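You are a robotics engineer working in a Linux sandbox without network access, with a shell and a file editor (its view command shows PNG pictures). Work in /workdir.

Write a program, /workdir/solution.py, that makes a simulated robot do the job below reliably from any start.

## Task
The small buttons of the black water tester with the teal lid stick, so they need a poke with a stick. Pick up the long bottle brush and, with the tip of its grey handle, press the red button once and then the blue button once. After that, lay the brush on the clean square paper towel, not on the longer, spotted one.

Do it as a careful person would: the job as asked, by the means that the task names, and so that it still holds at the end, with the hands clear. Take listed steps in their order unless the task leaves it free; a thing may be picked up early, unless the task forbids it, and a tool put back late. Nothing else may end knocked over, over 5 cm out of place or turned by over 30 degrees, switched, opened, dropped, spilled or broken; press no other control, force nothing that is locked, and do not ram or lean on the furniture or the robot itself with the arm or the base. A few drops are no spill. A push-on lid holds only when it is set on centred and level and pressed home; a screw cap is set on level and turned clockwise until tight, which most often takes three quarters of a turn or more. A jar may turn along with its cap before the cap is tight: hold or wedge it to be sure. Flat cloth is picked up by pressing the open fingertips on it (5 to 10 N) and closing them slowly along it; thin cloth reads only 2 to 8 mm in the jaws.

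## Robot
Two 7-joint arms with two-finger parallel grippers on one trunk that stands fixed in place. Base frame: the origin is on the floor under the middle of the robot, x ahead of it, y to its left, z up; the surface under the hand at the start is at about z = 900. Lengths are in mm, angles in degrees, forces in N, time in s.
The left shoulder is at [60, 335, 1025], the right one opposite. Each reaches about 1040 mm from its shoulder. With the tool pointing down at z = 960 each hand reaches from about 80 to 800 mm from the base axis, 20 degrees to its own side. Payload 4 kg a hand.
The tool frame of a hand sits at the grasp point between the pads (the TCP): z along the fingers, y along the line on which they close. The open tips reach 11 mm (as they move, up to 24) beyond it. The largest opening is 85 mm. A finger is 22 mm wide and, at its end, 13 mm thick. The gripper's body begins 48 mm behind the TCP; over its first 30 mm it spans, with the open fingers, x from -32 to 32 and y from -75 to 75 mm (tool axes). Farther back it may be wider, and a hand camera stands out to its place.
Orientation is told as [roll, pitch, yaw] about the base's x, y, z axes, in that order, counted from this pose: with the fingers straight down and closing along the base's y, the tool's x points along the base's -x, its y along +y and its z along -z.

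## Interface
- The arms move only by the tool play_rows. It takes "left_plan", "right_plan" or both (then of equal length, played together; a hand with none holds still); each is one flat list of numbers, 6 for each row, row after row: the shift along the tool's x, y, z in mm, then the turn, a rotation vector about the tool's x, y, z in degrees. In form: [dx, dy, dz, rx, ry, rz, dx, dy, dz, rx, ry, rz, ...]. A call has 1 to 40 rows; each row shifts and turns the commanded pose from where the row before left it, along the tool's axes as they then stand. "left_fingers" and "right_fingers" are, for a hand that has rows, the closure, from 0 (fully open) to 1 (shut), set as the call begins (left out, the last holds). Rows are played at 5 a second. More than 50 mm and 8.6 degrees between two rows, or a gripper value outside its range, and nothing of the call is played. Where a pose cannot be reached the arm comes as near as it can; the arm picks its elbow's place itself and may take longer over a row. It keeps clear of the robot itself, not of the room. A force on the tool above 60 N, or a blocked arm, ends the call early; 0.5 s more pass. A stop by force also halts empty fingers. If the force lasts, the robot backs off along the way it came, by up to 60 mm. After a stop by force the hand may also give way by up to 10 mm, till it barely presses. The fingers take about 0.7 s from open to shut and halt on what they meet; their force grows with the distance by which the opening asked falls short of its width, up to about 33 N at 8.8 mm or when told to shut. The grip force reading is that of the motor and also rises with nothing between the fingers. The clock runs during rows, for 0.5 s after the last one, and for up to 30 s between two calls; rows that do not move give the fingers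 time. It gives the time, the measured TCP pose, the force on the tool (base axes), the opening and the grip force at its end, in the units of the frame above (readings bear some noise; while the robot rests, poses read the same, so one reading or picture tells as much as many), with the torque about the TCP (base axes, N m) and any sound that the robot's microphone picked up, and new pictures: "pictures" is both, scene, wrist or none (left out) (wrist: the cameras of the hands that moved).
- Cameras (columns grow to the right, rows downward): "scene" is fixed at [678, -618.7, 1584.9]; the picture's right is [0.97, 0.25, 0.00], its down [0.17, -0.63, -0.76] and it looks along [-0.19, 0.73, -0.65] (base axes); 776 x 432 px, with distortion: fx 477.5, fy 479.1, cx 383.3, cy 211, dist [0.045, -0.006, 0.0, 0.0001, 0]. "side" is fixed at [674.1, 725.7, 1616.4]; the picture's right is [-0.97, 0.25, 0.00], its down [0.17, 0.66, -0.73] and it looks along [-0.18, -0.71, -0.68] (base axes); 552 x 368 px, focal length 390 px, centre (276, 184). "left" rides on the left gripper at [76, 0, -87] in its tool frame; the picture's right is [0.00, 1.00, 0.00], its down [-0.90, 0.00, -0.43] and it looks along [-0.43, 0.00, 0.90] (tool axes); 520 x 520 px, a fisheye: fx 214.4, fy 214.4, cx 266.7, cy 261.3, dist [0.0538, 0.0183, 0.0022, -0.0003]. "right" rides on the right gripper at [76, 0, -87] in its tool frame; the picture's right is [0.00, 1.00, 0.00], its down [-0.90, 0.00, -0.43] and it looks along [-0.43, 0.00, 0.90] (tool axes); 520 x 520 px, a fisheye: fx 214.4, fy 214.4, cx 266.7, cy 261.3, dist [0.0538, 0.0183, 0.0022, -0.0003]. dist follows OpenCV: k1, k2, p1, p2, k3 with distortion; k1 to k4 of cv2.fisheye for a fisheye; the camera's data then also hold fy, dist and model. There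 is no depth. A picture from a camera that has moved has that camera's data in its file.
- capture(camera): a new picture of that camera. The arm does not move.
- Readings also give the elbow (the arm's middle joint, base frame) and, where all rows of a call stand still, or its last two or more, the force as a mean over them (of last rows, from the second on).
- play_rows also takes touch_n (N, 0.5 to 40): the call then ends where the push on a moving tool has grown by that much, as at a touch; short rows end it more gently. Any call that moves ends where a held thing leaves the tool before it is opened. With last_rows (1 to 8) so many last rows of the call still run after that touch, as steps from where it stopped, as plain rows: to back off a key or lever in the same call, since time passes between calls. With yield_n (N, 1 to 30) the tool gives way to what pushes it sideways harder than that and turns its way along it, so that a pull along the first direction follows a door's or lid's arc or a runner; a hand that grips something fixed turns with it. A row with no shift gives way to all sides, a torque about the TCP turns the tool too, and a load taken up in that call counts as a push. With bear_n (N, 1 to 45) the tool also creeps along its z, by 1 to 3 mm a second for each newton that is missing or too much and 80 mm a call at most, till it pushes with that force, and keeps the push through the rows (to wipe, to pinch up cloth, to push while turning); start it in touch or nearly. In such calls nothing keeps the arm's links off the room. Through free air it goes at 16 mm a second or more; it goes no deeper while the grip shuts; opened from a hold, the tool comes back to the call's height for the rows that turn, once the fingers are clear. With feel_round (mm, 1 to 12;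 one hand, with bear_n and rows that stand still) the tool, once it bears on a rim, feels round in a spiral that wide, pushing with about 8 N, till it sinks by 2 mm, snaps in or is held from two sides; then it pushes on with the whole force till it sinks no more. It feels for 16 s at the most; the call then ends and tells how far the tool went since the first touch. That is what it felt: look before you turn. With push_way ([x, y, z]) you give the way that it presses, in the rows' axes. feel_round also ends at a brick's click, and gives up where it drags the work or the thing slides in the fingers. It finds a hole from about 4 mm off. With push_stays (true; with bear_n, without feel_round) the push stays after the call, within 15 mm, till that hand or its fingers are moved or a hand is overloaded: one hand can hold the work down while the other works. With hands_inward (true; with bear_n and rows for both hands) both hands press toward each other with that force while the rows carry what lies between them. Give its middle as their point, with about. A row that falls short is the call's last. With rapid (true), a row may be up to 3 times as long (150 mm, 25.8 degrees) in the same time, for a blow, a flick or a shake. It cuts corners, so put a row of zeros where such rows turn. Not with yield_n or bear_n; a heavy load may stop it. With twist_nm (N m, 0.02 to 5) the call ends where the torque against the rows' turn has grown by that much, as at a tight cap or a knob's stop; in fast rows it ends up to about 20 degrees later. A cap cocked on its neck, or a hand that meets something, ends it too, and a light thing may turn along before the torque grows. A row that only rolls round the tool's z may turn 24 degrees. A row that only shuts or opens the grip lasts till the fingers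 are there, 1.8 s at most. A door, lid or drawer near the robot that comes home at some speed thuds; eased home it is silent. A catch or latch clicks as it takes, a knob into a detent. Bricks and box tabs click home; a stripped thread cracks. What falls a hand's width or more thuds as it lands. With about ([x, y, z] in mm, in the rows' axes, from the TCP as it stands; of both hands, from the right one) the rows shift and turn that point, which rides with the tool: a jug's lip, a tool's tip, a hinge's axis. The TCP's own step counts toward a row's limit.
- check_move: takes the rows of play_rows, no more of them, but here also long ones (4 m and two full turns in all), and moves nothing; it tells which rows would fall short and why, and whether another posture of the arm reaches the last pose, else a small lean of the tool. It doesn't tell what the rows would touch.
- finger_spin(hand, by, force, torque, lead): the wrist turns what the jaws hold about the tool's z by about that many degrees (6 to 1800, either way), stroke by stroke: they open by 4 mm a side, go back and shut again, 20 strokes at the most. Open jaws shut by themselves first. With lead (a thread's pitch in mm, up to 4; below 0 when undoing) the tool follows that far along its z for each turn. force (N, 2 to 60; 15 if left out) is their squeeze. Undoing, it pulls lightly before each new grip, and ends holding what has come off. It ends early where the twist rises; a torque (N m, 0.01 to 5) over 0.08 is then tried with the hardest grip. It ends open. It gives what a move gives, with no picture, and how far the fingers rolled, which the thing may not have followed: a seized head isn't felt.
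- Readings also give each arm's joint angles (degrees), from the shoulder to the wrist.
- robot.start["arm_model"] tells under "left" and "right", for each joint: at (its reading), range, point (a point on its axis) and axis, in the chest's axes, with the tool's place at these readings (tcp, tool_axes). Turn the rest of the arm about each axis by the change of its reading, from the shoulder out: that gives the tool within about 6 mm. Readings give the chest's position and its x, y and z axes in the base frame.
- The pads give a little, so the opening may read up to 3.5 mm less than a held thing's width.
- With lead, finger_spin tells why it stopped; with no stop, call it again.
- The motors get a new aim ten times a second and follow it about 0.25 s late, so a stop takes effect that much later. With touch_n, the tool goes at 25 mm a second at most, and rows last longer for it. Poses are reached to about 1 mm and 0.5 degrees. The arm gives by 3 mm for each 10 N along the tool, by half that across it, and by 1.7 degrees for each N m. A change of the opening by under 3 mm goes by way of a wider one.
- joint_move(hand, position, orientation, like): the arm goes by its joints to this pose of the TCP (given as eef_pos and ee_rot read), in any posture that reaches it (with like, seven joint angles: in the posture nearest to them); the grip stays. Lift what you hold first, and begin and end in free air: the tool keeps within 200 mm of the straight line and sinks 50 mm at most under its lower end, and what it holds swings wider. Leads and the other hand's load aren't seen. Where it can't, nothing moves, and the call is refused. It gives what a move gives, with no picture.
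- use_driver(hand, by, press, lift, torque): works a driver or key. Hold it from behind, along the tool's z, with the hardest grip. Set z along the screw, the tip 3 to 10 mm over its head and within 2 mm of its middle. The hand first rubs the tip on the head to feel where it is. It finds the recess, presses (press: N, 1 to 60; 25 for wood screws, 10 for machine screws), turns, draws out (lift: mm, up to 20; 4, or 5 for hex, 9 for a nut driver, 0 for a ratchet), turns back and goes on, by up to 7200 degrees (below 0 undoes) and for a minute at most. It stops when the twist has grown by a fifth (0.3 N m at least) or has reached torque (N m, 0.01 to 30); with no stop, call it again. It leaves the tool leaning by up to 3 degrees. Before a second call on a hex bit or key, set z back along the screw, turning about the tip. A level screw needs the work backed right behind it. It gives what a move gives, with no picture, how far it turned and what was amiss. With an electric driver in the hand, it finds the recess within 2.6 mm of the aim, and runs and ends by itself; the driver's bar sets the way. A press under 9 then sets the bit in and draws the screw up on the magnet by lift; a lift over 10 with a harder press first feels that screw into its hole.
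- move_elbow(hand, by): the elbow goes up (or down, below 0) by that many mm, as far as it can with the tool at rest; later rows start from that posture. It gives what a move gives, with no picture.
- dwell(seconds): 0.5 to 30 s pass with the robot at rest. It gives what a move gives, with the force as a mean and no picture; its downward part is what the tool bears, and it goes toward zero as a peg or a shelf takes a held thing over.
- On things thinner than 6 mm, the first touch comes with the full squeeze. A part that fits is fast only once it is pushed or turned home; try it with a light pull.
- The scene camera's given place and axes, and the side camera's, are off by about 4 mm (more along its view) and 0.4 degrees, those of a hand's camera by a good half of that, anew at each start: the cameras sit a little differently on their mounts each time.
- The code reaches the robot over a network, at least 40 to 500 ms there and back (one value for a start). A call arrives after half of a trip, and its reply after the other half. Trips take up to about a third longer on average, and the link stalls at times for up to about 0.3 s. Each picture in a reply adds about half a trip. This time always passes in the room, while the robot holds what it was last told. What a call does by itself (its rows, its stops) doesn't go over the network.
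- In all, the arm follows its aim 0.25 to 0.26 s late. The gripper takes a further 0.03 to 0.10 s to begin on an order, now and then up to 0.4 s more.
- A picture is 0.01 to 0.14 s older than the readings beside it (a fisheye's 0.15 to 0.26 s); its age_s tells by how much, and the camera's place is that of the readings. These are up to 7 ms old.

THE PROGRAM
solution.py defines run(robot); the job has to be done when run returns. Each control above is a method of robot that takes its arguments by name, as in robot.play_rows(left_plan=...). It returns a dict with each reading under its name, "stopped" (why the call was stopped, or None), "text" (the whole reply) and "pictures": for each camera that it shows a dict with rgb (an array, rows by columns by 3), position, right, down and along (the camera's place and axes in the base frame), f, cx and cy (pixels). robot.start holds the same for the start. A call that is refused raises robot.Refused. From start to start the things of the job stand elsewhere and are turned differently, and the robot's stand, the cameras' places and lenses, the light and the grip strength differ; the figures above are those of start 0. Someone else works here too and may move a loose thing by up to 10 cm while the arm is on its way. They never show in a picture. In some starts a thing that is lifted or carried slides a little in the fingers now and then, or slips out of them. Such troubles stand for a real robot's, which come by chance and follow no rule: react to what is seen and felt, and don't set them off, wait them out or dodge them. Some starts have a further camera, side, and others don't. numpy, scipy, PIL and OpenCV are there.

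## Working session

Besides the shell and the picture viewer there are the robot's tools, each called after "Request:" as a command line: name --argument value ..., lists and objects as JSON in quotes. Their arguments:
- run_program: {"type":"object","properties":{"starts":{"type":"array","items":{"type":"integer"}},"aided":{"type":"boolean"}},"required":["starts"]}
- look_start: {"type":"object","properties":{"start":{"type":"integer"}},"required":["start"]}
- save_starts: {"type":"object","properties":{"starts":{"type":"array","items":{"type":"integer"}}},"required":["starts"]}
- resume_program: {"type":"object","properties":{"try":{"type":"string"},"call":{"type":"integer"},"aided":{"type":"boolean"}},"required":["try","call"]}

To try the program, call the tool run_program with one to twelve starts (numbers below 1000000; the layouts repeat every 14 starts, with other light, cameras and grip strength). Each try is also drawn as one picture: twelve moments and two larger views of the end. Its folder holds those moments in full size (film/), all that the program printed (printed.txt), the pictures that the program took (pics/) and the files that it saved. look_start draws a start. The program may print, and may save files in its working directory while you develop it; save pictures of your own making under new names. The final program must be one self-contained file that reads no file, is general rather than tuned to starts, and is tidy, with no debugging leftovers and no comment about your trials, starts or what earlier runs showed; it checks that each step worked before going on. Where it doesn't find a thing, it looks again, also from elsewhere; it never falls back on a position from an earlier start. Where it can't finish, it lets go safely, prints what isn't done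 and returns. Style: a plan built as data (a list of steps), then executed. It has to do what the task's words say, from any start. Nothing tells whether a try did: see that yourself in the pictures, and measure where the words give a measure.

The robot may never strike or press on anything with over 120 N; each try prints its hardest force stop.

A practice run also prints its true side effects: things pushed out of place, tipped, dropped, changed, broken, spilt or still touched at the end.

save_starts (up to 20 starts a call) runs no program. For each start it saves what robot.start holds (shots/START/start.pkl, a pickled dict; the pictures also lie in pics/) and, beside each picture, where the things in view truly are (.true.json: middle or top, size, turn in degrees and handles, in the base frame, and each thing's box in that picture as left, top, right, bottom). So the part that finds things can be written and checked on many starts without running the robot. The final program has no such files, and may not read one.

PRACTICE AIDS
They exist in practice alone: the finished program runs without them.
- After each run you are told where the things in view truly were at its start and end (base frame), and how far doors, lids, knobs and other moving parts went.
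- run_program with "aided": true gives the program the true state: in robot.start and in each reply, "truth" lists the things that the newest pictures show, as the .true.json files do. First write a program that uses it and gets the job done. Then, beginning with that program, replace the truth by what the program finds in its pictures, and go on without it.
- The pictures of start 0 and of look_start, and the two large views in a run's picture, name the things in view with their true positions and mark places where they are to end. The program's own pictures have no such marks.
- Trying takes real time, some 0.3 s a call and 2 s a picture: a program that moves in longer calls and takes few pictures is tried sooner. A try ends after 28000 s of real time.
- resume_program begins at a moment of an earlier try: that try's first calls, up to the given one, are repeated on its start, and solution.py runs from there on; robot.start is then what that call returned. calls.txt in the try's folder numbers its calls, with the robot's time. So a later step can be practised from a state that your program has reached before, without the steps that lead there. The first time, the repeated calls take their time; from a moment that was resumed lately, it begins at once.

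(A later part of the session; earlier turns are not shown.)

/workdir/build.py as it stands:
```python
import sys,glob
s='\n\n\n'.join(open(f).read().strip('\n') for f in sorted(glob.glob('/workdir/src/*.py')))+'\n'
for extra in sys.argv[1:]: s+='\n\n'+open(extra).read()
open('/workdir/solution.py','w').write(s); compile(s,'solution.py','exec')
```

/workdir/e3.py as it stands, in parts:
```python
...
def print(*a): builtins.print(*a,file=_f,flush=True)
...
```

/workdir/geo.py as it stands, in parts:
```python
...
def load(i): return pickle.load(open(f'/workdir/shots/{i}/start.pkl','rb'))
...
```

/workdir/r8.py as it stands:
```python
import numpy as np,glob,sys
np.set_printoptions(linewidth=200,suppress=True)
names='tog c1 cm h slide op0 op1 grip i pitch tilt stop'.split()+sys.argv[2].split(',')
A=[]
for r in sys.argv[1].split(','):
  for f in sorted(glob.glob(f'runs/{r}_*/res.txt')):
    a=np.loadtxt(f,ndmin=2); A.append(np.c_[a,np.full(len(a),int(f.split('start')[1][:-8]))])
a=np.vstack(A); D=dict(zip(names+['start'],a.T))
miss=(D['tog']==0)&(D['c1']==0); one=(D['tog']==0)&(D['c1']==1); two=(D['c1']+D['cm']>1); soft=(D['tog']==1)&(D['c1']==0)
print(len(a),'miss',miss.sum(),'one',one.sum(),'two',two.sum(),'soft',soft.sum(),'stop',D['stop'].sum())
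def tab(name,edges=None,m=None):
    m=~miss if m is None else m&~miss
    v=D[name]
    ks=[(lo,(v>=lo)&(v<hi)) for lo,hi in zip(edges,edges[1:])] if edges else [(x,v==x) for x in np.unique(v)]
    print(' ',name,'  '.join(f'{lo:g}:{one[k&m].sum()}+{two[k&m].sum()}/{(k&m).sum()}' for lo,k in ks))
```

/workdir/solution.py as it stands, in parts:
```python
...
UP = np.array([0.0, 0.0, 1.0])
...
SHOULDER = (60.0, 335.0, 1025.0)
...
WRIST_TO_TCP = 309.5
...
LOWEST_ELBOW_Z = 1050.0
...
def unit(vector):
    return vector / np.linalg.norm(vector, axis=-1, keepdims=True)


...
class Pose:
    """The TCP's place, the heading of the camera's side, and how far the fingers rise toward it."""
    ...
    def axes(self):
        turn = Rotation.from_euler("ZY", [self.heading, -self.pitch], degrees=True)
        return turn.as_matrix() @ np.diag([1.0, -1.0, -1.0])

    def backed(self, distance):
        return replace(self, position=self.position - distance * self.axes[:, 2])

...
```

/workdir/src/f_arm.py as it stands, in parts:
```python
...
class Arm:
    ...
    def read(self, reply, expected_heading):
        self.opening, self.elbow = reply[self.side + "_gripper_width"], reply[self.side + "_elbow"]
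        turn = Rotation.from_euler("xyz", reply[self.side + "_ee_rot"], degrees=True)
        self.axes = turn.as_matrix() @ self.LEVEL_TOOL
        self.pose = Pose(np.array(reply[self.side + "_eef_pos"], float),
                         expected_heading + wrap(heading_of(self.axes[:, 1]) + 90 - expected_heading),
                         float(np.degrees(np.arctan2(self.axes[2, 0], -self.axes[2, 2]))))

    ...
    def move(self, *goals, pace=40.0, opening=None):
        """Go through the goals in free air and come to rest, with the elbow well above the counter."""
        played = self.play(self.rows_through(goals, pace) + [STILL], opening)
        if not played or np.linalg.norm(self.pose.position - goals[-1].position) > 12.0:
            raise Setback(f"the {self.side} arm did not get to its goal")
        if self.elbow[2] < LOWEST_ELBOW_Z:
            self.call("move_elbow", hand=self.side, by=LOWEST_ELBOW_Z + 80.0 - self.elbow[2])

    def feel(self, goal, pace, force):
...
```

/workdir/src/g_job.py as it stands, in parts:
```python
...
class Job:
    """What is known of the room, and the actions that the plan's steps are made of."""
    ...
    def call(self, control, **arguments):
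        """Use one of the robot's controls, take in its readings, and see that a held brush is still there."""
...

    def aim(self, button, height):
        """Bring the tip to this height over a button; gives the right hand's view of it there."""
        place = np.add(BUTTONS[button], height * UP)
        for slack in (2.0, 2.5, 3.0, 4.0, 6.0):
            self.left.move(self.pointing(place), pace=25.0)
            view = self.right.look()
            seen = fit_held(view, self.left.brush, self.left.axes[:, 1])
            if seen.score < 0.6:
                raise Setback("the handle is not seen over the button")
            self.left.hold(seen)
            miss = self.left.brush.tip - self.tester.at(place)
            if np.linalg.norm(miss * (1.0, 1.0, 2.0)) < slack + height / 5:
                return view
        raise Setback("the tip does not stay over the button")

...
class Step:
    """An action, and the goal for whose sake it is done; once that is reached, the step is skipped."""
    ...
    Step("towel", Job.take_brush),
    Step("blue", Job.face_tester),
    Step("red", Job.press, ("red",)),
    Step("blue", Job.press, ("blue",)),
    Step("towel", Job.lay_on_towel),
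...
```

```bash
cd /workdir && rm -rf runs/052_*/pics; cat > r14.py <<'E'
exec(open('r8.py').read())
print(names)
print(a[one|two])
m=(np.abs(D['q6'])<25)
print(a[m&(D['start']==317)][:,[0,1,3,4,5,7,8,9,10,12,13,14,15,16,17,18,19,20,21]])
for s in np.unique(D['start']):
    k=D['start']==s
    print(s,'first strokes q6',np.round(D['q6'][k&(D['i']==0)]),'ez',np.round(D['ez'][k&(D['i']==0)]))
E
python r14.py 052 rot,F,dz,ez,q5,q6,q6b,dq3,dq5,h0
```

```text
1076 miss 0 one 3 two 0 soft 0 stop 0.0
['tog', 'c1', 'cm', 'h', 'slide', 'op0', 'op1', 'grip', 'i', 'pitch', 'tilt', 'stop', 'rot', 'F', 'dz', 'ez', 'q5', 'q6', 'q6b', 'dq3', 'dq5', 'h0']
[[   0.     1.     0.     1.    -0.3   24.4   23.9    5.     0.    63.5   92.     0.    -1.    21.1    7.4 1322.5  -59.5   12.4    7.5   -7.4   -0.4    1.   317. ]
 [   0.     1.     0.    -1.     0.1   17.5   17.5   16.     1.    67.3   82.     0.     0.    26.2    6.3 1274.7  -70.1    0.4   -7.1  -10.1    7.     1.   317. ]
 [   0.     1.     0.     0.     0.    17.7   17.7   19.     1.    67.5   82.     0.     2.    23.8    7.2 1275.3  -63.6    0.7   -5.9   -8.9    5.8    1.   317. ]]
[[ 1.   1.   1.  ...  2.5  0.4  2.5]
 [ 1.   1.   1.  ...  2.3  0.1  2.5]
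 [ 1.   1.   2.  ...  2.1  0.   2.5]
 ...
 [ 1.   1.   0.  ... -5.1  2.   2.5]
 [ 1.   1.   2.  ... -4.6  2.9  2.5]
 [ 1.   1.  -1.  ... -4.9  3.8  1. ]]
108.0 first strokes q6 [11. 58. 59. 57. 58. 59. 57. 58. 38. 51. 58. 58. 58. 57. 57. 58. 42. 58.] ez [1334. 1310. 1309. 1312. 1308. 1307. 1312. 1313. 1356. 1330. 1310. 1313. 1314. 1310. 1313. 1307. 1351. 1312.]
206.0 first strokes q6 [  4. -44. -55. -58. -61. -43. -46. -61. -44. -60. -60. -60. -45. -56. -59. -60. -60.  -5.   9.  19.  35.  58.  54.  39.   9.   7.   4.  -6.  -1.] ez [1306. 1346. 1317. 1313. 1300. 1344. 1343. 1296. 1346. 1302. 1301. 1306. 1341. 1313. 1308. 1304. 1305. 1275. 1330. 1348. 1356. 1307. 1324. 1353. 1322. 1321. 1316. 1264. 1288.]
303.0 first strokes q6 [ 10. -60. -62. -59. -60. -60. -63. -59. -60. -62. -60. -56. -62. -61. -60. -62. -62. -61. -61. -60. -60. -61. -61. -59. -60. -60. -61. -60. -62. -59. -60.] ez [1281. 1325. 1317. 1327. 1320. 1320. 1313. 1322. 1322. 1316. 1321. 1331. 1321. 1319. 1323. 1312. 1317. 1318. 1318. 1323. 1324. 1316. 1320. 1323. 1324. 1322. 1320. 1322. 1319. 1323. 1320.]
304.0 first strokes q6 [11. 24.  8. 21. 51. 57. 58. 58. 52. 58. 43. 44. 59. 57. 37. 55. 52. 53. 58. 52. 52. 58. 41. 55. 56. 58. 58. 43. 56.] ez [1335. 1356. 1327. 1350. 1333. 1311. 1310. 1309. 1325. 1306. 1342. 1344. 1308. 1312. 1352. 1317. 1330. 1325. 1314. 1329. 1330. 1313. 1347. 1318. 1313. 1306. 1308. 1348. 1318.]
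317.0 first strokes q6 [  8.  13.  12. -58. -59.  13.   8.  14.  19.  60.  13.   2. -65.   6.   9.  13.  -3.  13.  14.   7.   4. -60. -60. -61. -60. -65. -60. -58.  12.   6.] ez [1277. 1329. 1322. 1326. 1323. 1328. 1305. 1313. 1344. 1321. 1326. 1278. 1303. 1305. 1315. 1330. 1253. 1327. 1331. 1307. 1294. 1325. 1324. 1316. 1320. 1304. 1320. 1331. 1329. 1302.]
```

```bash
cd /workdir && cat > r14.py <<'E'
exec(open('r8.py').read())
np.set_printoptions(threshold=100000)
cols='start grip i h slide pitch tilt rot F dz ez q5 q6 q6b dq3 dq5'.split()
print(cols)
for s in np.unique(D['start']):
    k=(D['start']==s)&(D['grip']==1)
    print(np.array([D[c][k] for c in cols]).T)
k=(D['start']==317)&np.isin(D['grip'],(2,3,5,16,19))
print(np.array([D[c][k] for c in cols]).T)
E
python r14.py 052 rot,F,dz,ez,q5,q6,q6b,dq3,dq5,h0
```

```text
1076 miss 0 one 3 two 0 soft 0 stop 0.0
['start', 'grip', 'i', 'h', 'slide', 'pitch', 'tilt', 'rot', 'F', 'dz', 'ez', 'q5', 'q6', 'q6b', 'dq3', 'dq5']
[[ 108.     1.     0.     3.    -0.5   61.9   78.     1.    19.6    9.4 1333.8  -60.8   11.     3.3  -11.5   -0.2]
 [ 108.     1.     1.     0.     0.    63.    78.     3.    22.     6.7 1327.1  -66.1    8.2    1.3  -10.6    0.7]
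 [ 108.     1.     2.     4.    -1.    65.2   78.     1.    20.8   10.5 1303.3  -67.1    1.5   -6.6  -11.4    6.2]
 [ 108.     1.     3.     2.     0.    66.    78.     2.    20.1    8.9 1244.3 -125.3   74.1   74.8   -1.7   -3.2]
 [ 108.     1.     4.     3.     0.1   67.4   78.     1.    16.9    9.7 1243.9 -127.    73.6   75.2   -0.7   -3.7]
 [ 108.     1.     5.     3.     0.    68.8   78.     1.    19.     9.6 1242.5 -129.2   74.2   75.4   -0.8   -3.8]
 [ 108.     1.     6.     2.    -0.1   69.2   78.     1.    21.4    9.2 1239.5 -129.8   74.7   75.7   -1.7   -3.6]
 [ 108.     1.     7.     5.     0.1   70.3   78.     1.    14.    11.3 1309.3 -122.6   60.3   62.    -1.    -3.6]
 [ 108.     1.     8.     1.    -0.3   71.    78.     2.    18.7    7.5 1308.6 -124.2   60.3   62.6    0.1   -3.9]
 [ 108.     1.     9.     2.    -0.2   72.5   78.     1.    19.8    8.4 1306.1 -126.5   61.9   64.1   -1.    -3.8]
 [ 108.     1.    10.     0.    -0.1   73.8   78.     2.    20.     6.4 1305.  -128.8   63.3   65.3   -0.9   -3.5]
 [ 108.     1.    11.     0.     0.8   75.6   78.     1.    19.3    7.5 1266.3 -135.5   72.1   74.6   -0.6   -3.7]
 [ 108.     1.    12.     1.     0.7   75.9   78.     3.    20.7    8.3 1259.6 -135.5   73.4   75.6   -1.7   -3.6]
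 [ 108.     1.    13.     2.     0.7   78.9   78.     3.    18.7    9.  1258.6 -139.8   75.1   77.2   -0.5   -3.6]]
[]
[[ 303.     1.     0.     2.     0.5   61.9   77.     3.    20.7    9.3 1281.4   37.9   10.2    5.9    1.9    0.6]
 [ 303.     1.     1.     1.     0.9   65.9   78.     4.    19.1    8.1 1276.2   37.6    2.7   -1.8    1.9    0.4]
 [ 303.     1.     2.     1.     0.7   70.    78.     4.    19.4    8.3 1266.9   38.3   -3.6   -7.8    1.6    0.5]
 [ 303.     1.     3.     1.     0.3   73.4   78.     5.    17.6    7.9 1339.    65.1  -35.1  -38.     0.7   -4.5]
 [ 303.     1.     4.     3.     0.5   77.8   78.     3.    17.    10.1 1329.3   58.6  -40.7  -43.7    0.4   -2.9]]
[[ 304.     1.     0.     1.    -0.4   61.8   78.     2.    20.7    7.6 1334.6  -59.6   10.9    4.8   -9.6   -0.3]
 [ 304.     1.     1.     1.    -0.4   64.1   78.     1.    18.7    7.8 1315.4  -63.     5.    -1.1   -9.3    2.8]
 [ 304.     1.     2.     2.     0.3   64.6   78.     2.    19.2    8.7 1310.3  -69.5    3.7   -4.6  -12.2    4.4]
 [ 304.     1.     3.     1.     0.2   66.6   78.     5.    16.7    8.4 1351.6 -103.6   25.4   27.7    1.2   -7.5]
 [ 304.     1.     4.     2.     0.4   71.4   78.     2.    16.4    9.  1344.2 -118.4   31.6   34.4    0.4   -5. ]
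 [ 304.     1.     5.     0.     0.9   73.9   78.     3.    18.7    7.6 1339.  -122.5   35.2   39.1    1.6   -4.1]
 [ 304.     1.     6.     2.     0.5   77.    78.     2.    16.5    9.4 1333.9 -127.7   39.8   42.9   -0.6   -2.3]]
[]
[[ 317.     2.     0.     1.     3.1   63.4   83.    -4.    16.1   10.8 1276.6   42.5    8.     3.4    2.5    0.4]
 [ 317.     2.     1.     1.     0.9   68.3   87.     0.    20.8    8.6 1267.5   42.5   -0.6   -4.9    2.3    0.1]
 [ 317.     2.     2.     2.     0.2   71.8   86.    -1.    19.4    9.6 1260.9   42.6   -6.6  -10.8    2.1    0. ]
 [ 317.     2.     3.     2.    -0.2   73.9   86.     0.    22.5    9.2 1141.8  -57.2  -17.3  -18.5   -1.6    6.4]
 [ 317.     2.     4.     3.    -0.3   74.7   86.     0.    21.     9.5 1135.7  -55.   -17.2  -18.6   -1.9    5.2]
 [ 317.     2.     5.     2.     0.5   75.2   86.     0.    21.6    9.2 1131.   -53.3  -17.5  -19.3   -2.5    4.8]
 [ 317.     2.     6.     1.    -0.3   75.3   86.     0.    21.9    8.1 1120.3  -53.5  -18.6  -19.5   -1.6    6. ]
 [ 317.     2.     7.    -3.     0.5   75.8   86.    -1.    24.9    4.5 1230.7   26.5  -11.3  -14.5    0.1    1.4]
 [ 317.     2.     8.    -1.     1.1   80.1   87.     0.    23.     7.  1202.7   30.1  -15.4  -17.8   -0.6    2.4]
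 [ 317.     5.     0.     1.    -0.3   63.5   92.    -1.    21.1    7.4 1322.5  -59.5   12.4    7.5   -7.4   -0.4]
 [ 317.     5.     1.     1.    -0.2   64.8   92.    -2.    22.7    7.4 1312.8  -62.8    9.8    3.8   -8.6    0.6]
 [ 317.     5.     2.     2.     1.4   67.2   91.    -2.    19.9   10.7 1283.6  -63.     3.9   -2.2   -8.     3.6]
 [ 317.     5.     3.     2.     0.5   70.9   90.    -4.    19.8    8.8 1254.    55.1   -3.9   -9.2    4.    -1.1]
 [ 317.     5.     4.     3.     2.8   75.4   90.     2.    15.9   12.4 1264.2   52.1  -14.2  -18.5    2.8   -1.2]
 [ 317.     5.     5.     0.    -3.5   78.4   87.    -1.    21.5    6.9 1250.    51.4  -19.5  -23.2    1.8   -0.8]
 [ 317.    16.     0.     1.     0.7   63.1   82.     1.    21.2    8.3 1326.   -61.9   13.     7.6   -8.1   -1.1]
 [ 317.    16.     1.    -1.     0.1   67.3   82.     0.    26.2    6.3 1274.7  -70.1    0.4   -7.1  -10.1    7. ]
 [ 317.    16.     2.     1.    -0.2   69.8   83.     1.    22.3    8.5 1230.5  -64.3   -6.5  -11.1   -5.6    7.5]
 [ 317.    16.     3.     4.     0.5   73.6   83.     1.    20.2   11.  1196.7  -40.9   -9.6  -11.6   -2.1    4.1]
 [ 317.    16.     4.     0.     0.4   74.    83.     1.    23.8    7.7 1186.7  -41.5  -10.4  -13.    -3.     4.9]
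 [ 317.    16.     5.     2.    -0.3   76.5   83.     1.    23.2    8.7 1152.3  -37.1  -14.5  -16.2   -2.1    4.7]
 [ 317.    16.     6.     0.    -0.1   77.9   83.     0.    24.8    7.1 1134.9  -32.6  -14.6  -16.1   -2.3    3.8]
 [ 317.    19.     0.     1.     1.    65.8   82.     1.    21.9    8.6 1304.9  -64.9    6.    -0.8   -9.5    2.6]
 [ 317.    19.     1.     0.     0.    67.5   82.     2.    23.8    7.2 1275.3  -63.6    0.7   -5.9   -8.9    5.8]
 [ 317.    19.     2.     0.    -0.1   72.3   82.     1.    22.9    7.  1196.9  -52.7  -10.   -14.    -5.2    3.4]
 [ 317.    19.     3.     0.     0.5   74.7   82.     2.    21.5    7.5 1259.4   41.7  -12.2  -16.4    1.7    0.2]
 [ 317.    19.     4.     2.     1.1   78.9   82.     1.    19.7    9.9 1238.7   43.8  -17.1  -21.2    1.7    0.2]]
```

```bash
cd /workdir && cat > q6.py <<'E'
import pickle,glob,numpy as np
exec(open('solution.py').read())
st=pickle.load(open(sorted(glob.glob('shots/*/start.pkl'))[0],'rb'))
m=st['arm_model']['left']; 
print(m if not isinstance(m,dict) else {k:(v if k!='joints' else '') for k,v in m.items()})
for j in m.get('joints',[]): print(j)
E
python q6.py
```

```text
{'at': [4.07, 3.53, -10.27, 79.18, 0.63, 97.36, 165.77], 'range': [[-175.0, 175.0], [-126.0, 126.0], [-175.0, 175.0], [2.0, 145.0], [-175.0, 175.0], [-117.0, 117.0], [-175.0, 175.0]], 'point': [[60.0, 330.0, -128.4], [60.4, 335.4, 0.0], [73.7, 340.8, 210.0], [85.1, 333.7, 420.0], [283.9, 276.7, 446.8], [385.6, 250.6, 460.3], [385.6, 250.5, 292.9]], 'axis': [[0.0, 0.0, -1.0], [0.071, 0.9975, 0.0], [0.0614, -0.0044, 0.9981], [0.2475, 0.9688, -0.011], [0.9613, -0.2441, 0.128], [0.2461, 0.9692, 0.0], [0.0, 0.0, -1.0]], 'slides': [False, False, False, False, False, False, False], 'tcp': [385.6, 250.5, 150.8], 'tool_axes': [[-1.0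, 0.0003, 0.0], [0.0003, 1.0, 0.0], [0.0, 0.0, -1.0]]}
```

```bash
cd /workdir && cat > q6.py <<'E'
import numpy as np
exec(open('solution.py').read())
np.set_printoptions(linewidth=200,suppress=True,precision=0)
S=np.array(SHOULDER); L1=421.; L2=np.linalg.norm(np.array([385.6,250.6,460.3])-[85.1,333.7,420.0])
print(L2)
for ph in (-42,-30):
 print('heading',ph)
 for x,y in ((780,55),(780,105),(780,155),(830,55),(830,155),(880,55),(880,155)):
  row=[]
  for pitch in (50,56,62,68,75,82):
   for dy in (0,):
    p=Pose(np.array([x,y+dy,969+68.]),ph,pitch); p.position=p.position-p.axes[:,2]*13
    W=p.backed(WRIST_TO_TCP).position; d=np.linalg.norm(W-S); n=(W-S)/d
    a=(L1**2-L2**2+d*d)/(2*d); r=np.sqrt(max(L1**2-a*a,0)); u=unit(UP-n*n[2]); v=np.cross(n,u)
    ang=np.radians(np.arange(-90,91,2.)); E=S+a*n+r*(np.cos(ang)[:,None]*u+np.sin(ang)[:,None]*v)
    q=np.degrees(np.arccos(unit(W-E)@p.axes[:,2]))
    row.append(f'{pitch}: top {q[45]:.0f} min {q.min():.0f}@{np.degrees(ang[q.argmin()]):.0f}')
  print(x,y,' | '.join(row))
E
python q6.py
```

```text
314.37231112170167
heading -42
780 55 50: top 31 min 25@-24 | 56: top 27 min 14@-30 | 62: top 28 min 4@-34 | 68: top 33 min 5@-42 | 75: top 42 min 14@-52 | 82: top 52 min 21@-68
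780 105 50: top 34 min 26@-28 | 56: top 32 min 16@-34 | 62: top 33 min 7@-40 | 68: top 37 min 2@-46 | 75: top 45 min 10@-58 | 82: top 55 min 16@-70
780 155 50: top 38 min 28@-32 | 56: top 36 min 19@-36 | 62: top 37 min 10@-44 | 68: top 41 min 2@-50 | 75: top 49 min 5@-60 | 82: top 58 min 11@-72
830 55 50: top 37 min 31@-26 | 56: top 31 min 21@-30 | 62: top 29 min 11@-36 | 68: top 32 min 2@-44 | 75: top 39 min 7@-54 | 82: top 48 min 14@-68
830 155 50: top 42 min 34@-32 | 56: top 38 min 25@-38 | 62: top 38 min 16@-44 | 68: top 40 min 9@-52 | 75: top 46 min 1@-62 | 82: top 54 min 4@-74
880 55 50: top 44 min 40@-26 | 56: top 36 min 29@-32 | 62: top 31 min 19@-38 | 68: top 32 min 9@-44 | 75: top 36 min 1@-56 | 82: top 44 min 6@-70
880 155 50: top 48 min 42@-32 | 56: top 42 min 32@-38 | 62: top 39 min 23@-44 | 68: top 40 min 16@-52 | 75: top 44 min 8@-62 | 82: top 51 min 3@-74
heading -30
780 55 50: top 20 min 18@-10 | 56: top 12 min 6@-14 | 62: top 14 min 6@-16 | 68: top 23 min 17@-20 | 75: top 36 min 30@-28 | 82: top 49 min 41@-44
780 105 50: top 21 min 17@-16 | 56: top 16 min 6@-18 | 62: top 19 min 5@-22 | 68: top 27 min 16@-28 | 75: top 39 min 28@-38 | 82: top 51 min 38@-54
780 155 50: top 24 min 18@-20 | 56: top 21 min 7@-24 | 62: top 23 min 4@-28 | 68: top 31 min 14@-34 | 75: top 42 min 25@-46 | 82: top 53 min 33@-62
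830 55 50: top 25 min 24@-12 | 56: top 16 min 12@-16 | 62: top 14 min 0@-18 | 68: top 20 min 11@-24 | 75: top 31 min 23@-32 | 82: top 43 min 34@-48
830 155 50: top 29 min 24@-20 | 56: top 23 min 13@-24 | 62: top 23 min 2@-30 | 68: top 28 min 8@-36 | 75: top 38 min 18@-46 | 82: top 48 min 26@-62
880 55 50: top 32 min 31@-14 | 56: top 22 min 18@-16 | 62: top 15 min 7@-20 | 68: top 17 min 4@-26 | 75: top 27 min 16@-36 | 82: top 38 min 26@-52
880 155 50: top 34 min 31@-20 | 56: top 27 min 19@-26 | 62: top 23 min 9@-30 | 68: top 26 min 1@-38 | 75: top 34 min 11@-48 | 82: top 43 min 19@-64
```

```bash
cd /workdir && cat runs/052_*/printed.txt | cut -c1-600; grep -n "move_elbow" runs/052_start304/calls.txt | head -5; cat shim.py | head -60
```

```text
220 18
the brush is not where it; the brush slipped out of ; the brush slipped out of ; the brush slipped out of ; it found no way there; no; the brush slipped out of ; the brush slipped out of ; the brush slipped out of ; the brush slipped out of ; 220 37
220 31
the brush has turned too ; 220 29
the brush slipped out of ; the brush slipped out of ; the brush slipped out of ; the brush slipped out of ; the brush slipped out of ; the brush slipped out of ; the brush slipped out of ; the left arm did not get ; the brush slipped out of ; the brush slipped out of ; the brush slipped out of ; the brush slipped out of ; the brush slipped out of ; the brush slipped out of ; 196 40
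41:41 76.2 s move_elbow
102:102 166.0 s move_elbow
123:123 191.9 s move_elbow
177:177 278.0 s move_elbow
238:238 368.9 s move_elbow
import sys as _sys, pickle as _pickle, time as _time, builtins as _b
_dev=open('dev.txt','w'); _LOG=[]; _T={}; _S=dict(job=None,clock=0,read={})
def _d(*a): _b.print(*a,file=_dev,flush=True)
def print(*a): _b.print(*a); _d('>>>',*a)
def _where():
    f=_sys._getframe(2); n=[]
    while f:
        if isinstance(f.f_locals.get('self'),Job) and f.f_code.co_name not in('look','call','views_from_lookouts','<listcomp>','<genexpr>'): n.append(f.f_code.co_name)
        f=f.f_back
    return '.'.join(n[::-1])
def _things(r):
    tr=r.get('truth') or []; tr=tr['things'] if isinstance(tr,dict) else tr
    return {t['name']:t for t in tr}
class _Robot:
    def __init__(s,r): s.r=r; s.start=r.start; s.Refused=r.Refused; _T.update(_things(r.start)); _S['read']={k:v for k,v in r.start.items() if k not in('pictures','truth','arm_model')}
    def __getattr__(s,name):
        def call(**kw):
            w=_where()
            try: r=getattr(s.r,name)(**kw)
            except s.r.Refused as e: _d('REFUSED',w,name,e); raise
            if name in('capture','check_move') and name not in _S: _S[name]=1; _d('KEYS',name,list(r))
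            if name=='capture':
                c=kw['camera']; _T.update(_things(r)); _LOG.append(dict(tag=w,cam=c,pic=r['pictures'][c],truth=r.get('truth'),read=_S['read'],cpu=_time.process_time()))
            elif name=='check_move': _d('    check',r['text'][:200])
            else:
                _S['read']={k:v for k,v in r.items() if k not in('pictures','truth')}
                h=kw.get('hand') or ('left' if 'left_plan' in kw else 'right')
                _d(f"[{r['clock']}] {w} {name[:5]} {h[0]} n={len(kw.get(h+'_plan',[]))//6} p={np.round(r[h+'_eef_pos']).astype(int)} F={r[h+'_force']} w={r[h+'_gripper_width']} q={np.round(r[h+'_joint angles']).astype(int)} e={np.round(r[h+'_elbow']).astype(int)} {r.get('heard') or ''} {(r['stopped'] or '')[:90]}")
            return r
        return call
def _true_brush():
    t=_T.get('bottle brush')
    if not t: return None
    h=np.array(t['handles'][0]); d=unit(np.array(t['centre'])-h)
    if t['tilt']<3: d=direction(t['yaw'],4.8)
    elif _S['job'].left.held is not None: d=Rotation.from_rotvec(-_S['job'].left.axes[:,1]*np.radians(4.5)).apply(d)
    return Brush(h-55*d,d)
def _wrap(name):
    f=globals()[name]
    def g(*a,**k):
        t0=_time.process_time(); r=f(*a,**k); s=''
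        if isinstance(r,Brush):
            s=f'score {r.score:.2f} tip {r.tip.round(1)} hd {r.heading:.0f}'; t=_true_brush()
            if name!='spot_brush': s+=f' shift {(r.tip-a[1].tip).round(1)} {np.degrees(np.arccos(min(1,r.axis@a[1].axis))):.1f}'
            if t: s+=f' ERR {(r.tip-t.tip).round(1)} {np.degrees(np.arccos(min(1,r.axis@t.axis))):.1f}'
        elif isinstance(r,Spot):
            s=f'score {r.score:.2f} at {r.origin.round(1)} hd {r.heading:.1f}'
            t=_T.get('power button' if name=='find_tester' else 'spare paper towel')
            if t: s+=f" ERR {(r.origin-(t['handles'][0] if name=='find_tester' else t['centre'])).round(1)}"
        elif name=='display_text': s=f'lit {r.sum()}'
        else: s=str(None if r is None else np.round(r,1))
        _d(f'    #{len(_LOG)-1} {name} {s} ({_time.process_time()-t0:.1f}s)'); return r
    globals()[name]=g
for _n in('spot_brush','fit_lying','fit_held','find_tester','find_towel','display_text','mount_offset'): _wrap(_n)
_init=Job.__init__
def _init2(s,r): _S['job']=s; _init(s,r)
Job.__init__=_init2
_run=run
def run(robot):
    for c,p in robot.start['pictures'].items(): _LOG.append(dict(tag='start',cam=c,pic=p,truth=robot.start.get('truth'),read={k:v for k,v in robot.start.items() if k not in('pictures','truth')}))
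```

```bash
cd /workdir && ls -d runs/0{3,4,5}* | sed 's/_start.*//' | uniq -c | tr '\n' ' '; for f in runs/039_*/dev.txt runs/044_*/dev.txt runs/051_*/dev.txt; do echo $f $(grep -h "click" $f | grep -o "q=\[[^]]*\]" | awk '{gsub(/q=\[ */,""); print $5"/"$6}' ) $(grep '>>>' $f | grep -v Done | cut -c1-60); done
```

```text
      6 runs/030       6 runs/031       1 runs/032       4 runs/033       3 runs/034      12 runs/035      10 runs/036       1 runs/037      10 runs/038      12 runs/039       1 runs/040       1 runs/041       1 runs/042      12 runs/043      12 runs/044       1 runs/045       1 runs/046       8 runs/047       6 runs/048       6 runs/049       6 runs/050       4 runs/051       5 runs/052 runs/039_*/dev.txt
runs/044_*/dev.txt
runs/051_start108/dev.txt -64/4 -65/4
runs/051_start206/dev.txt -57/-8 -52/-14 >>> The red button clicked, but the display did not change. >>> The blue button clicked, but the display did not change.
runs/051_start303/dev.txt 37/4 39/3
runs/051_start304/dev.txt -61/5 -65/7grep: runs/039_*/dev.txt: No such file or directory
grep: runs/039_*/dev.txt: No such file or directory
grep: runs/044_*/dev.txt: No such file or directory
grep: runs/044_*/dev.txt: No such file or directory
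```

```bash
cd /workdir && cp -r src src_bak6 && python - <<'E'
import re
p='src/f_arm.py'; s=open(p).read()
s=s.replace('''            self.call("move_elbow", hand=self.side, by=LOWEST_ELBOW_Z + 80.0 - self.elbow[2])
''','''            self.raise_elbow(LOWEST_ELBOW_Z + 80.0 - self.elbow[2])

    def raise_elbow(self, height):
        self.call("move_elbow", hand=self.side, by=height)
''')
open(p,'w').write(s)
p='src/g_job.py'; s=open(p).read()
s=s.replace('''    def aim(self, button, height):''','''    def bend_wrist(self):
        """Raise the elbow to its highest: with the wrist straight, it would swing in a stroke and jolt the tip."""
        self.left.raise_elbow(150.0)

    def aim(self, button, height):''')
s=s.replace('''    Step("blue", Job.face_tester),
''','''    Step("blue", Job.face_tester),
    Step("blue", Job.bend_wrist),
''')
open(p,'w').write(s)
E
python build.py shim.py; grep -n "raise_elbow\|bend_wrist" solution.py
```

```text
601:            self.raise_elbow(LOWEST_ELBOW_Z + 80.0 - self.elbow[2])
603:    def raise_elbow(self, height):
856:    def bend_wrist(self):
858:        self.left.raise_elbow(150.0)
954:    Step("blue", Job.bend_wrist),
```

Request:
run_program --starts '[108,206,303,304,305,301,310,311]' --aided true

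```text
start 108: the program ran to its end; ended at 96 s after 54 calls; force stops 0; side effects: none; picture: runs/053_start108/film.png
truly, at the start (base frame, mm): bottle brush middle [410.0, 12.0, 932.0], turned -84.0 degrees; power button middle [780.0, 55.0, 966.0], slid to -0.0 (shut 0.0, open 3.0); zero button middle [780.0, 98.0, 966.0], slid to -0.0 (shut 0.0, open 3.0); spare paper towel middle [450.0, 350.0, 900.0]; chlorine comparator middle [628.0, 454.0, 947.0], turned -96.0 degrees; yellow dropper cap middle [740.0, 340.0, 971.0], turned -85.0 degrees; yellow dropper cap middle [740.0, 410.0, 971.0], turned -82.0 degrees; dpd dye dropper middle [740.0, 340.0, 940.0], turned -85.0 degrees; dpd buffer dropper middle [740.0, 410.0, 940.0], turned -82.0 degrees; red dropper cap middle [740.0, 480.0, 971.0], turned -79.0 degrees; phenol red dropper middle [740.0, 480.0, 940.0], turned -79.0 degrees; blue dropper cap middle [850.0, 340.0, 971.0], turned -94.0 degrees; blue dropper cap middle [850.0, 410.0, 971.0], turned -91.0 degrees; edta titrant dropper middle [850.0, 340.0, 940.0], turned -94.0 degrees
truly, at the end (base frame, mm): bottle brush middle [450.0, 351.0, 933.0], turned -47.0 degrees; power button middle [780.0, 55.0, 966.0], slid to -0.0 (shut 0.0, open 3.0); zero button middle [780.0, 98.0, 966.0], slid to -0.0 (shut 0.0, open 3.0); spare paper towel middle [451.0, 349.0, 900.0]; chlorine tablet middle [695.0, -280.0, 911.0], turned -90.0 degrees; chlorine comparator middle [628.0, 454.0, 947.0], turned -96.0 degrees; tablet tub middle [723.0, -280.0, 930.0], turned -90.0 degrees; chlorine tablet middle [723.0, -252.0, 911.0], turned -90.0 degrees; yellow dropper cap middle [740.0, 340.0, 971.0], turned -85.0 degrees
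truly, parts that move: power button slides from 0 (shut) to 3 (open) mm: -0 at the start, -0 to 3 on the way, -0 at the end; zero button slides from 0 (shut) to 3 (open) mm: -0 at the start, -0 to 3 on the way, -0 at the end; read button slides from 0 (shut) to 3 (open) mm: -0 at the start, -0 to -0 on the way, -0 at the end; photometer lid turns from 0 (shut) to 88 (open) degrees: -0 at the start, -0 to -0 on the way, -0 at the end; left test bench cupboard door turns from 0 (shut) to 94 (open) degrees: 0 at the start, 0 to 0 on the way, 0 at the end
Done: both buttons are pressed and the brush lies on the clean towel.

start 206: the program ran to its end; ended at 102 s after 58 calls; force stops 0; side effects: none; picture: runs/053_start206/film.png
truly, at the start (base frame, mm): bottle brush middle [410.0, 12.0, 932.0], turned -84.0 degrees; power button middle [780.0, 55.0, 966.0], slid to -0.0 (shut 0.0, open 3.0); zero button middle [780.0, 98.0, 966.0], slid to -0.0 (shut 0.0, open 3.0); spare paper towel middle [450.0, 350.0, 900.0]
truly, at the end (base frame, mm): bottle brush middle [453.0, 357.0, 933.0], turned -46.0 degrees; power button middle [780.0, 55.0, 966.0], slid to -0.0 (shut 0.0, open 3.0); zero button middle [780.0, 98.0, 966.0], slid to -0.0 (shut 0.0, open 3.0); spare paper towel middle [450.0, 350.0, 900.0]; chlorine comparator middle [628.0, 454.0, 947.0], turned -96.0 degrees; tablet tub middle [723.0, -280.0, 930.0], turned -90.0 degrees; chlorine tablet middle [723.0, -252.0, 911.0], turned -90.0 degrees; yellow dropper cap middle [740.0, 340.0, 971.0], turned -85.0 degrees
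truly, parts that move: power button slides from 0 (shut) to 3 (open) mm: -0 at the start, -0 to 3 on the way, -0 at the end; zero button slides from 0 (shut) to 3 (open) mm: -0 at the start, -0 to 3 on the way, -0 at the end; read button slides from 0 (shut) to 3 (open) mm: -0 at the start, -0 to -0 on the way, -0 at the end; photometer lid turns from 0 (shut) to 88 (open) degrees: -0 at the start, -0 to -0 on the way, -0 at the end; left test bench cupboard door turns from 0 (shut) to 94 (open) degrees: 0 at the start, 0 to 0 on the way, 0 at the end
Done: both buttons are pressed and the brush lies on the clean towel.

start 303: the program ran to its end; ended at 115 s after 57 calls; force stops 0; side effects: none; picture: runs/053_start303/film.png
truly, at the start (base frame, mm): bottle brush middle [469.0, -58.0, 932.0], turned 102.0 degrees; power button middle [780.0, 105.0, 966.0], slid to -0.0 (shut 0.0, open 3.0); zero button middle [780.0, 148.0, 966.0], slid to -0.0 (shut 0.0, open 3.0); spare paper towel middle [450.0, 400.0, 900.0]; chlorine comparator middle [628.0, 504.0, 947.0], turned -96.0 degrees; yellow dropper cap middle [740.0, 390.0, 971.0], turned -85.0 degrees; chlorine tablet middle [617.0, -202.0, 911.0], turned -90.0 degrees; tablet tub middle [617.0, -230.0, 930.0], turned -90.0 degrees; pool thermometer middle [637.0, -100.0, 907.0], turned -70.0 degrees; yellow dropper cap middle [740.0, 460.0, 971.0], turned -82.0 degrees; dpd dye dropper middle [740.0, 390.0, 940.0], turned -85.0 degrees; chlorine tablet middle [617.0, -258.0, 911.0], turned -90.0 degrees; chlorine tablet middle [645.0, -230.0, 911.0], turned -90.0 degrees; dpd buffer dropper middle [740.0, 460.0, 940.0], turned -82.0 degrees; red dropper cap middle [740.0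, 530.0, 971.0], turned -79.0 degrees; phenol red dropper middle [740.0, 530.0, 940.0], turned -79.0 degrees
truly, at the end (base frame, mm): bottle brush middle [453.0, 393.0, 933.0], turned -47.0 degrees; power button middle [780.0, 105.0, 966.0], slid to -0.0 (shut 0.0, open 3.0); zero button middle [780.0, 148.0, 966.0], slid to -0.0 (shut 0.0, open 3.0); spare paper towel middle [450.0, 400.0, 900.0]; chlorine tablet middle [589.0, -230.0, 911.0], turned -90.0 degrees; tablet tub middle [617.0, -230.0, 930.0], turned -90.0 degrees; chlorine tablet middle [617.0, -202.0, 911.0], turned -90.0 degrees; chlorine tablet middle [617.0, -258.0, 911.0], turned -90.0 degrees; chlorine tablet middle [645.0, -230.0, 911.0], turned -90.0 degrees; pool thermometer middle [637.0, -100.0, 907.0], turned -70.0 degrees; spare sample bottle cap middle [757.0, -220.0, 1023.0], turned -84.0 degrees; spare sample bottle middle [757.0, -220.0, 964.0], turned -84.0 degrees
truly, parts that move: power button slides from 0 (shut) to 3 (open) mm: -0 at the start, -0 to 3 on the way, -0 at the end; zero button slides from 0 (shut) to 3 (open) mm: -0 at the start, -0 to 3 on the way, -0 at the end; read button slides from 0 (shut) to 3 (open) mm: -0 at the start, -0 to -0 on the way, -0 at the end; photometer lid turns from 0 (shut) to 88 (open) degrees: -0 at the start, -0 to -0 on the way, -0 at the end; left test bench cupboard door turns from 0 (shut) to 94 (open) degrees: 0 at the start, 0 to 0 on the way, 0 at the end
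Done: both buttons are pressed and the brush lies on the clean towel.

start 304: the program ran to its end; ended at 100 s after 54 calls; force stops 0; side effects: none; picture: runs/053_start304/film.png
truly, at the start (base frame, mm): bottle brush middle [410.0, 12.0, 932.0], turned -84.0 degrees; power button middle [780.0, 55.0, 966.0], slid to -0.0 (shut 0.0, open 3.0); zero button middle [780.0, 98.0, 966.0], slid to -0.0 (shut 0.0, open 3.0); spare paper towel middle [450.0, 350.0, 900.0]; chlorine tablet middle [695.0, -280.0, 911.0], turned -90.0 degrees; pool thermometer middle [743.0, -150.0, 907.0], turned -70.0 degrees; chlorine tablet middle [723.0, -252.0, 911.0], turned -90.0 degrees; tablet tub middle [723.0, -280.0, 930.0], turned -90.0 degrees; read button middle [780.0, 5.0, 966.0], slid to -0.0 (shut 0.0, open 3.0); chlorine comparator middle [628.0, 454.0, 947.0], turned -96.0 degrees; chlorine tablet middle [723.0, -308.0, 911.0], turned -90.0 degrees; yellow dropper cap middle [740.0, 340.0, 971.0], turned -85.0 degrees; chlorine tablet middle [751.0, -280.0, 911.0], turned -90.0 degrees; top right test bench drawer middle [651.0, -163.0, 769.0], slid to 0.0 (shut 0.0, open 655.0); dpd dye dropper middle [740.0, 340.0, 940.0], turned -85.0 degrees; yellow dropper cap middle [740.0, 410.0, 971.0], turned -82.0 degrees
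truly, at the end (base frame, mm): bottle brush middle [447.0, 351.0, 933.0], turned -47.0 degrees; power button middle [780.0, 55.0, 966.0], slid to -0.0 (shut 0.0, open 3.0); zero button middle [780.0, 98.0, 966.0], slid to -0.0 (shut 0.0, open 3.0); spare paper towel middle [450.0, 350.0, 900.0]; chlorine tablet middle [695.0, -280.0, 911.0], turned -90.0 degrees; chlorine comparator middle [628.0, 454.0, 947.0], turned -96.0 degrees; tablet tub middle [723.0, -280.0, 930.0], turned -90.0 degrees; chlorine tablet middle [723.0, -252.0, 911.0], turned -90.0 degrees; yellow dropper cap middle [740.0, 340.0, 971.0], turned -85.0 degrees
truly, parts that move: power button slides from 0 (shut) to 3 (open) mm: -0 at the start, -0 to 3 on the way, -0 at the end; zero button slides from 0 (shut) to 3 (open) mm: -0 at the start, -0 to 3 on the way, -0 at the end; read button slides from 0 (shut) to 3 (open) mm: -0 at the start, -0 to -0 on the way, -0 at the end; top right test bench drawer slides from 0 (shut) to 655 (open) mm: 0 at the start, 0 to 0 on the way, 0 at the end; photometer lid turns from 0 (shut) to 88 (open) degrees: -0 at the start, -0 to -0 on the way, -0 at the end; left test bench cupboard door turns from 0 (shut) to 94 (open) degrees: 0 at the start, 0 to 0 on the way, 0 at the end
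Done: both buttons are pressed and the brush lies on the clean towel.

start 305: the program ran to its end; ended at 147 s after 79 calls; force stops 0; side effects: none; picture: runs/053_start305/film.png
truly, at the start (base frame, mm): bottle brush middle [518.0, -93.0, 932.0], turned -162.0 degrees; power button middle [830.0, 55.0, 966.0], slid to -0.0 (shut 0.0, open 3.0); zero button middle [830.0, 98.0, 966.0], slid to -0.0 (shut 0.0, open 3.0); spare paper towel middle [500.0, 350.0, 900.0]; pool thermometer middle [780.0, -150.0, 907.0], turned -70.0 degrees; tablet tub middle [760.0, -280.0, 930.0], turned -90.0 degrees; read button middle [830.0, 5.0, 966.0], slid to -0.0 (shut 0.0, open 3.0); chlorine tablet middle [760.0, -308.0, 911.0], turned -90.0 degrees; top right test bench drawer middle [701.0, -163.0, 769.0], slid to 0.0 (shut 0.0, open 655.0); chlorine tablet middle [788.0, -280.0, 911.0], turned -90.0 degrees
truly, at the end (base frame, mm): bottle brush middle [502.0, 354.0, 933.0], turned -46.0 degrees; power button middle [830.0, 55.0, 966.0], slid to -0.0 (shut 0.0, open 3.0); zero button middle [830.0, 98.0, 966.0], slid to -0.0 (shut 0.0, open 3.0); spare paper towel middle [500.0, 350.0, 900.0]
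truly, parts that move: power button slides from 0 (shut) to 3 (open) mm: -0 at the start, -0 to 3 on the way, -0 at the end; zero button slides from 0 (shut) to 3 (open) mm: -0 at the start, -0 to 3 on the way, -0 at the end; read button slides from 0 (shut) to 3 (open) mm: -0 at the start, -0 to -0 on the way, -0 at the end; top right test bench drawer slides from 0 (shut) to 655 (open) mm: 0 at the start, 0 to 0 on the way, 0 at the end; photometer lid turns from 0 (shut) to 88 (open) degrees: -0 at the start, -0 to -0 on the way, -0 at the end; left test bench cupboard door turns from 0 (shut) to 94 (open) degrees: 0 at the start, 0 to 0 on the way, 0 at the end
Setback: the brush is not where it was seen.
Done: both buttons are pressed and the brush lies on the clean towel.

start 301: the program ran to its end; ended at 147 s after 75 calls; force stops 0; side effects: none; picture: runs/053_start301/film.png
truly, at the start (base frame, mm): bottle brush middle [543.0, 133.0, 932.0], turned 173.0 degrees; power button middle [830.0, 55.0, 966.0], slid to -0.0 (shut 0.0, open 3.0); zero button middle [830.0, 98.0, 966.0], slid to -0.0 (shut 0.0, open 3.0); spare paper towel middle [500.0, 350.0, 900.0]; pool thermometer middle [730.0, -178.0, 907.0], turned -70.0 degrees; chlorine comparator middle [678.0, 454.0, 947.0], turned -96.0 degrees; chlorine tablet middle [710.0, -280.0, 911.0], turned -90.0 degrees; read button middle [830.0, 5.0, 966.0], slid to -0.0 (shut 0.0, open 3.0); chlorine tablet middle [682.0, -308.0, 911.0], turned -90.0 degrees; tablet tub middle [710.0, -308.0, 930.0], turned -90.0 degrees
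truly, at the end (base frame, mm): bottle brush middle [504.0, 346.0, 933.0], turned -46.0 degrees; power button middle [830.0, 55.0, 966.0], slid to -0.0 (shut 0.0, open 3.0); zero button middle [830.0, 98.0, 966.0], slid to -0.0 (shut 0.0, open 3.0); spare paper towel middle [500.0, 349.0, 900.0]; chlorine tablet middle [682.0, -308.0, 911.0], turned -90.0 degrees; chlorine tablet middle [710.0, -280.0, 911.0], turned -90.0 degrees; tablet tub middle [710.0, -308.0, 930.0], turned -90.0 degrees; pool thermometer middle [730.0, -178.0, 907.0], turned -70.0 degrees; chlorine tablet middle [710.0, -336.0, 911.0], turned -90.0 degrees
truly, parts that move: power button slides from 0 (shut) to 3 (open) mm: -0 at the start, -0 to 3 on the way, -0 at the end; zero button slides from 0 (shut) to 3 (open) mm: -0 at the start, -0 to 3 on the way, -0 at the end; read button slides from 0 (shut) to 3 (open) mm: -0 at the start, -0 to -0 on the way, -0 at the end; photometer lid turns from 0 (shut) to 88 (open) degrees: -0 at the start, -0 to -0 on the way, -0 at the end; left test bench cupboard door turns from 0 (shut) to 94 (open) degrees: 0 at the start, 0 to 0 on the way, 0 at the end
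Setback: the brush is not where it was seen.
Done: both buttons are pressed and the brush lies on the clean towel.

start 310: the program ran to its end; ended at 121 s after 61 calls; force stops 0; side effects: none; picture: runs/053_start310/film.png
truly, at the start (base frame, mm): bottle brush middle [568.0, -117.0, 932.0], turned 83.0 degrees; power button middle [880.0, 55.0, 966.0], slid to -0.0 (shut 0.0, open 3.0); zero button middle [880.0, 98.0, 966.0], slid to -0.0 (shut 0.0, open 3.0); spare paper towel middle [550.0, 350.0, 900.0]; pool thermometer middle [780.0, -203.0, 907.0], turned -70.0 degrees; tablet tub middle [760.0, -333.0, 930.0], turned -90.0 degrees
truly, at the end (base frame, mm): bottle brush middle [550.0, 352.0, 933.0], turned -46.0 degrees; power button middle [880.0, 55.0, 966.0], slid to -0.0 (shut 0.0, open 3.0); zero button middle [880.0, 98.0, 966.0], slid to -0.0 (shut 0.0, open 3.0); spare paper towel middle [550.0, 349.0, 900.0]
truly, parts that move: power button slides from 0 (shut) to 3 (open) mm: -0 at the start, -0 to 3 on the way, -0 at the end; zero button slides from 0 (shut) to 3 (open) mm: -0 at the start, -0 to 3 on the way, -0 at the end; top right test bench drawer slides from 0 (shut) to 655 (open) mm: 0 at the start, 0 to 0 on the way, 0 at the end; read button slides from 0 (shut) to 3 (open) mm: -0 at the start, -0 to -0 on the way, -0 at the end; second right test bench drawer slides from 0 (shut) to 655 (open) mm: 0 at the start, 0 to 0 on the way, 0 at the end; photometer lid turns from 0 (shut) to 88 (open) degrees: -0 at the start, -0 to -0 on the way, -0 at the end; left test bench cupboard door turns from 0 (shut) to 94 (open) degrees: 0 at the start, 0 to 0 on the way, 0 at the end
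Done: both buttons are pressed and the brush lies on the clean towel.

start 311: the program ran to its end; ended at 109 s after 61 calls; force stops 0; side effects: none; picture: runs/053_start311/film.png
truly, at the start (base frame, mm): bottle brush middle [589.0, 140.0, 932.0], turned -159.0 degrees; power button middle [830.0, 55.0, 966.0], slid to -0.0 (shut 0.0, open 3.0); zero button middle [830.0, 98.0, 966.0], slid to -0.0 (shut 0.0, open 3.0); spare paper towel middle [500.0, 350.0, 900.0]
truly, at the end (base frame, mm): bottle brush middle [502.0, 350.0, 933.0], turned -47.0 degrees; power button middle [830.0, 55.0, 966.0], slid to -0.0 (shut 0.0, open 3.0); zero button middle [830.0, 98.0, 966.0], slid to -0.0 (shut 0.0, open 3.0); spare paper towel middle [500.0, 350.0, 900.0]; chlorine tablet middle [710.0, -313.0, 911.0], turned -90.0 degrees; tablet tub middle [710.0, -341.0, 930.0], turned -90.0 degrees; pool thermometer middle [730.0, -211.0, 907.0], turned -70.0 degrees
truly, parts that move: power button slides from 0 (shut) to 3 (open) mm: -0 at the start, -0 to 3 on the way, -0 at the end; zero button slides from 0 (shut) to 3 (open) mm: -0 at the start, -0 to 3 on the way, -0 at the end; read button slides from 0 (shut) to 3 (open) mm: -0 at the start, -0 to -0 on the way, -0 at the end; photometer lid turns from 0 (shut) to 88 (open) degrees: -0 at the start, -0 to -0 on the way, -0 at the end; left test bench cupboard door turns from 0 (shut) to 94 (open) degrees: 0 at the start, 0 to 0 on the way, 0 at the end
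Done: both buttons are pressed and the brush lies on the clean towel.
```

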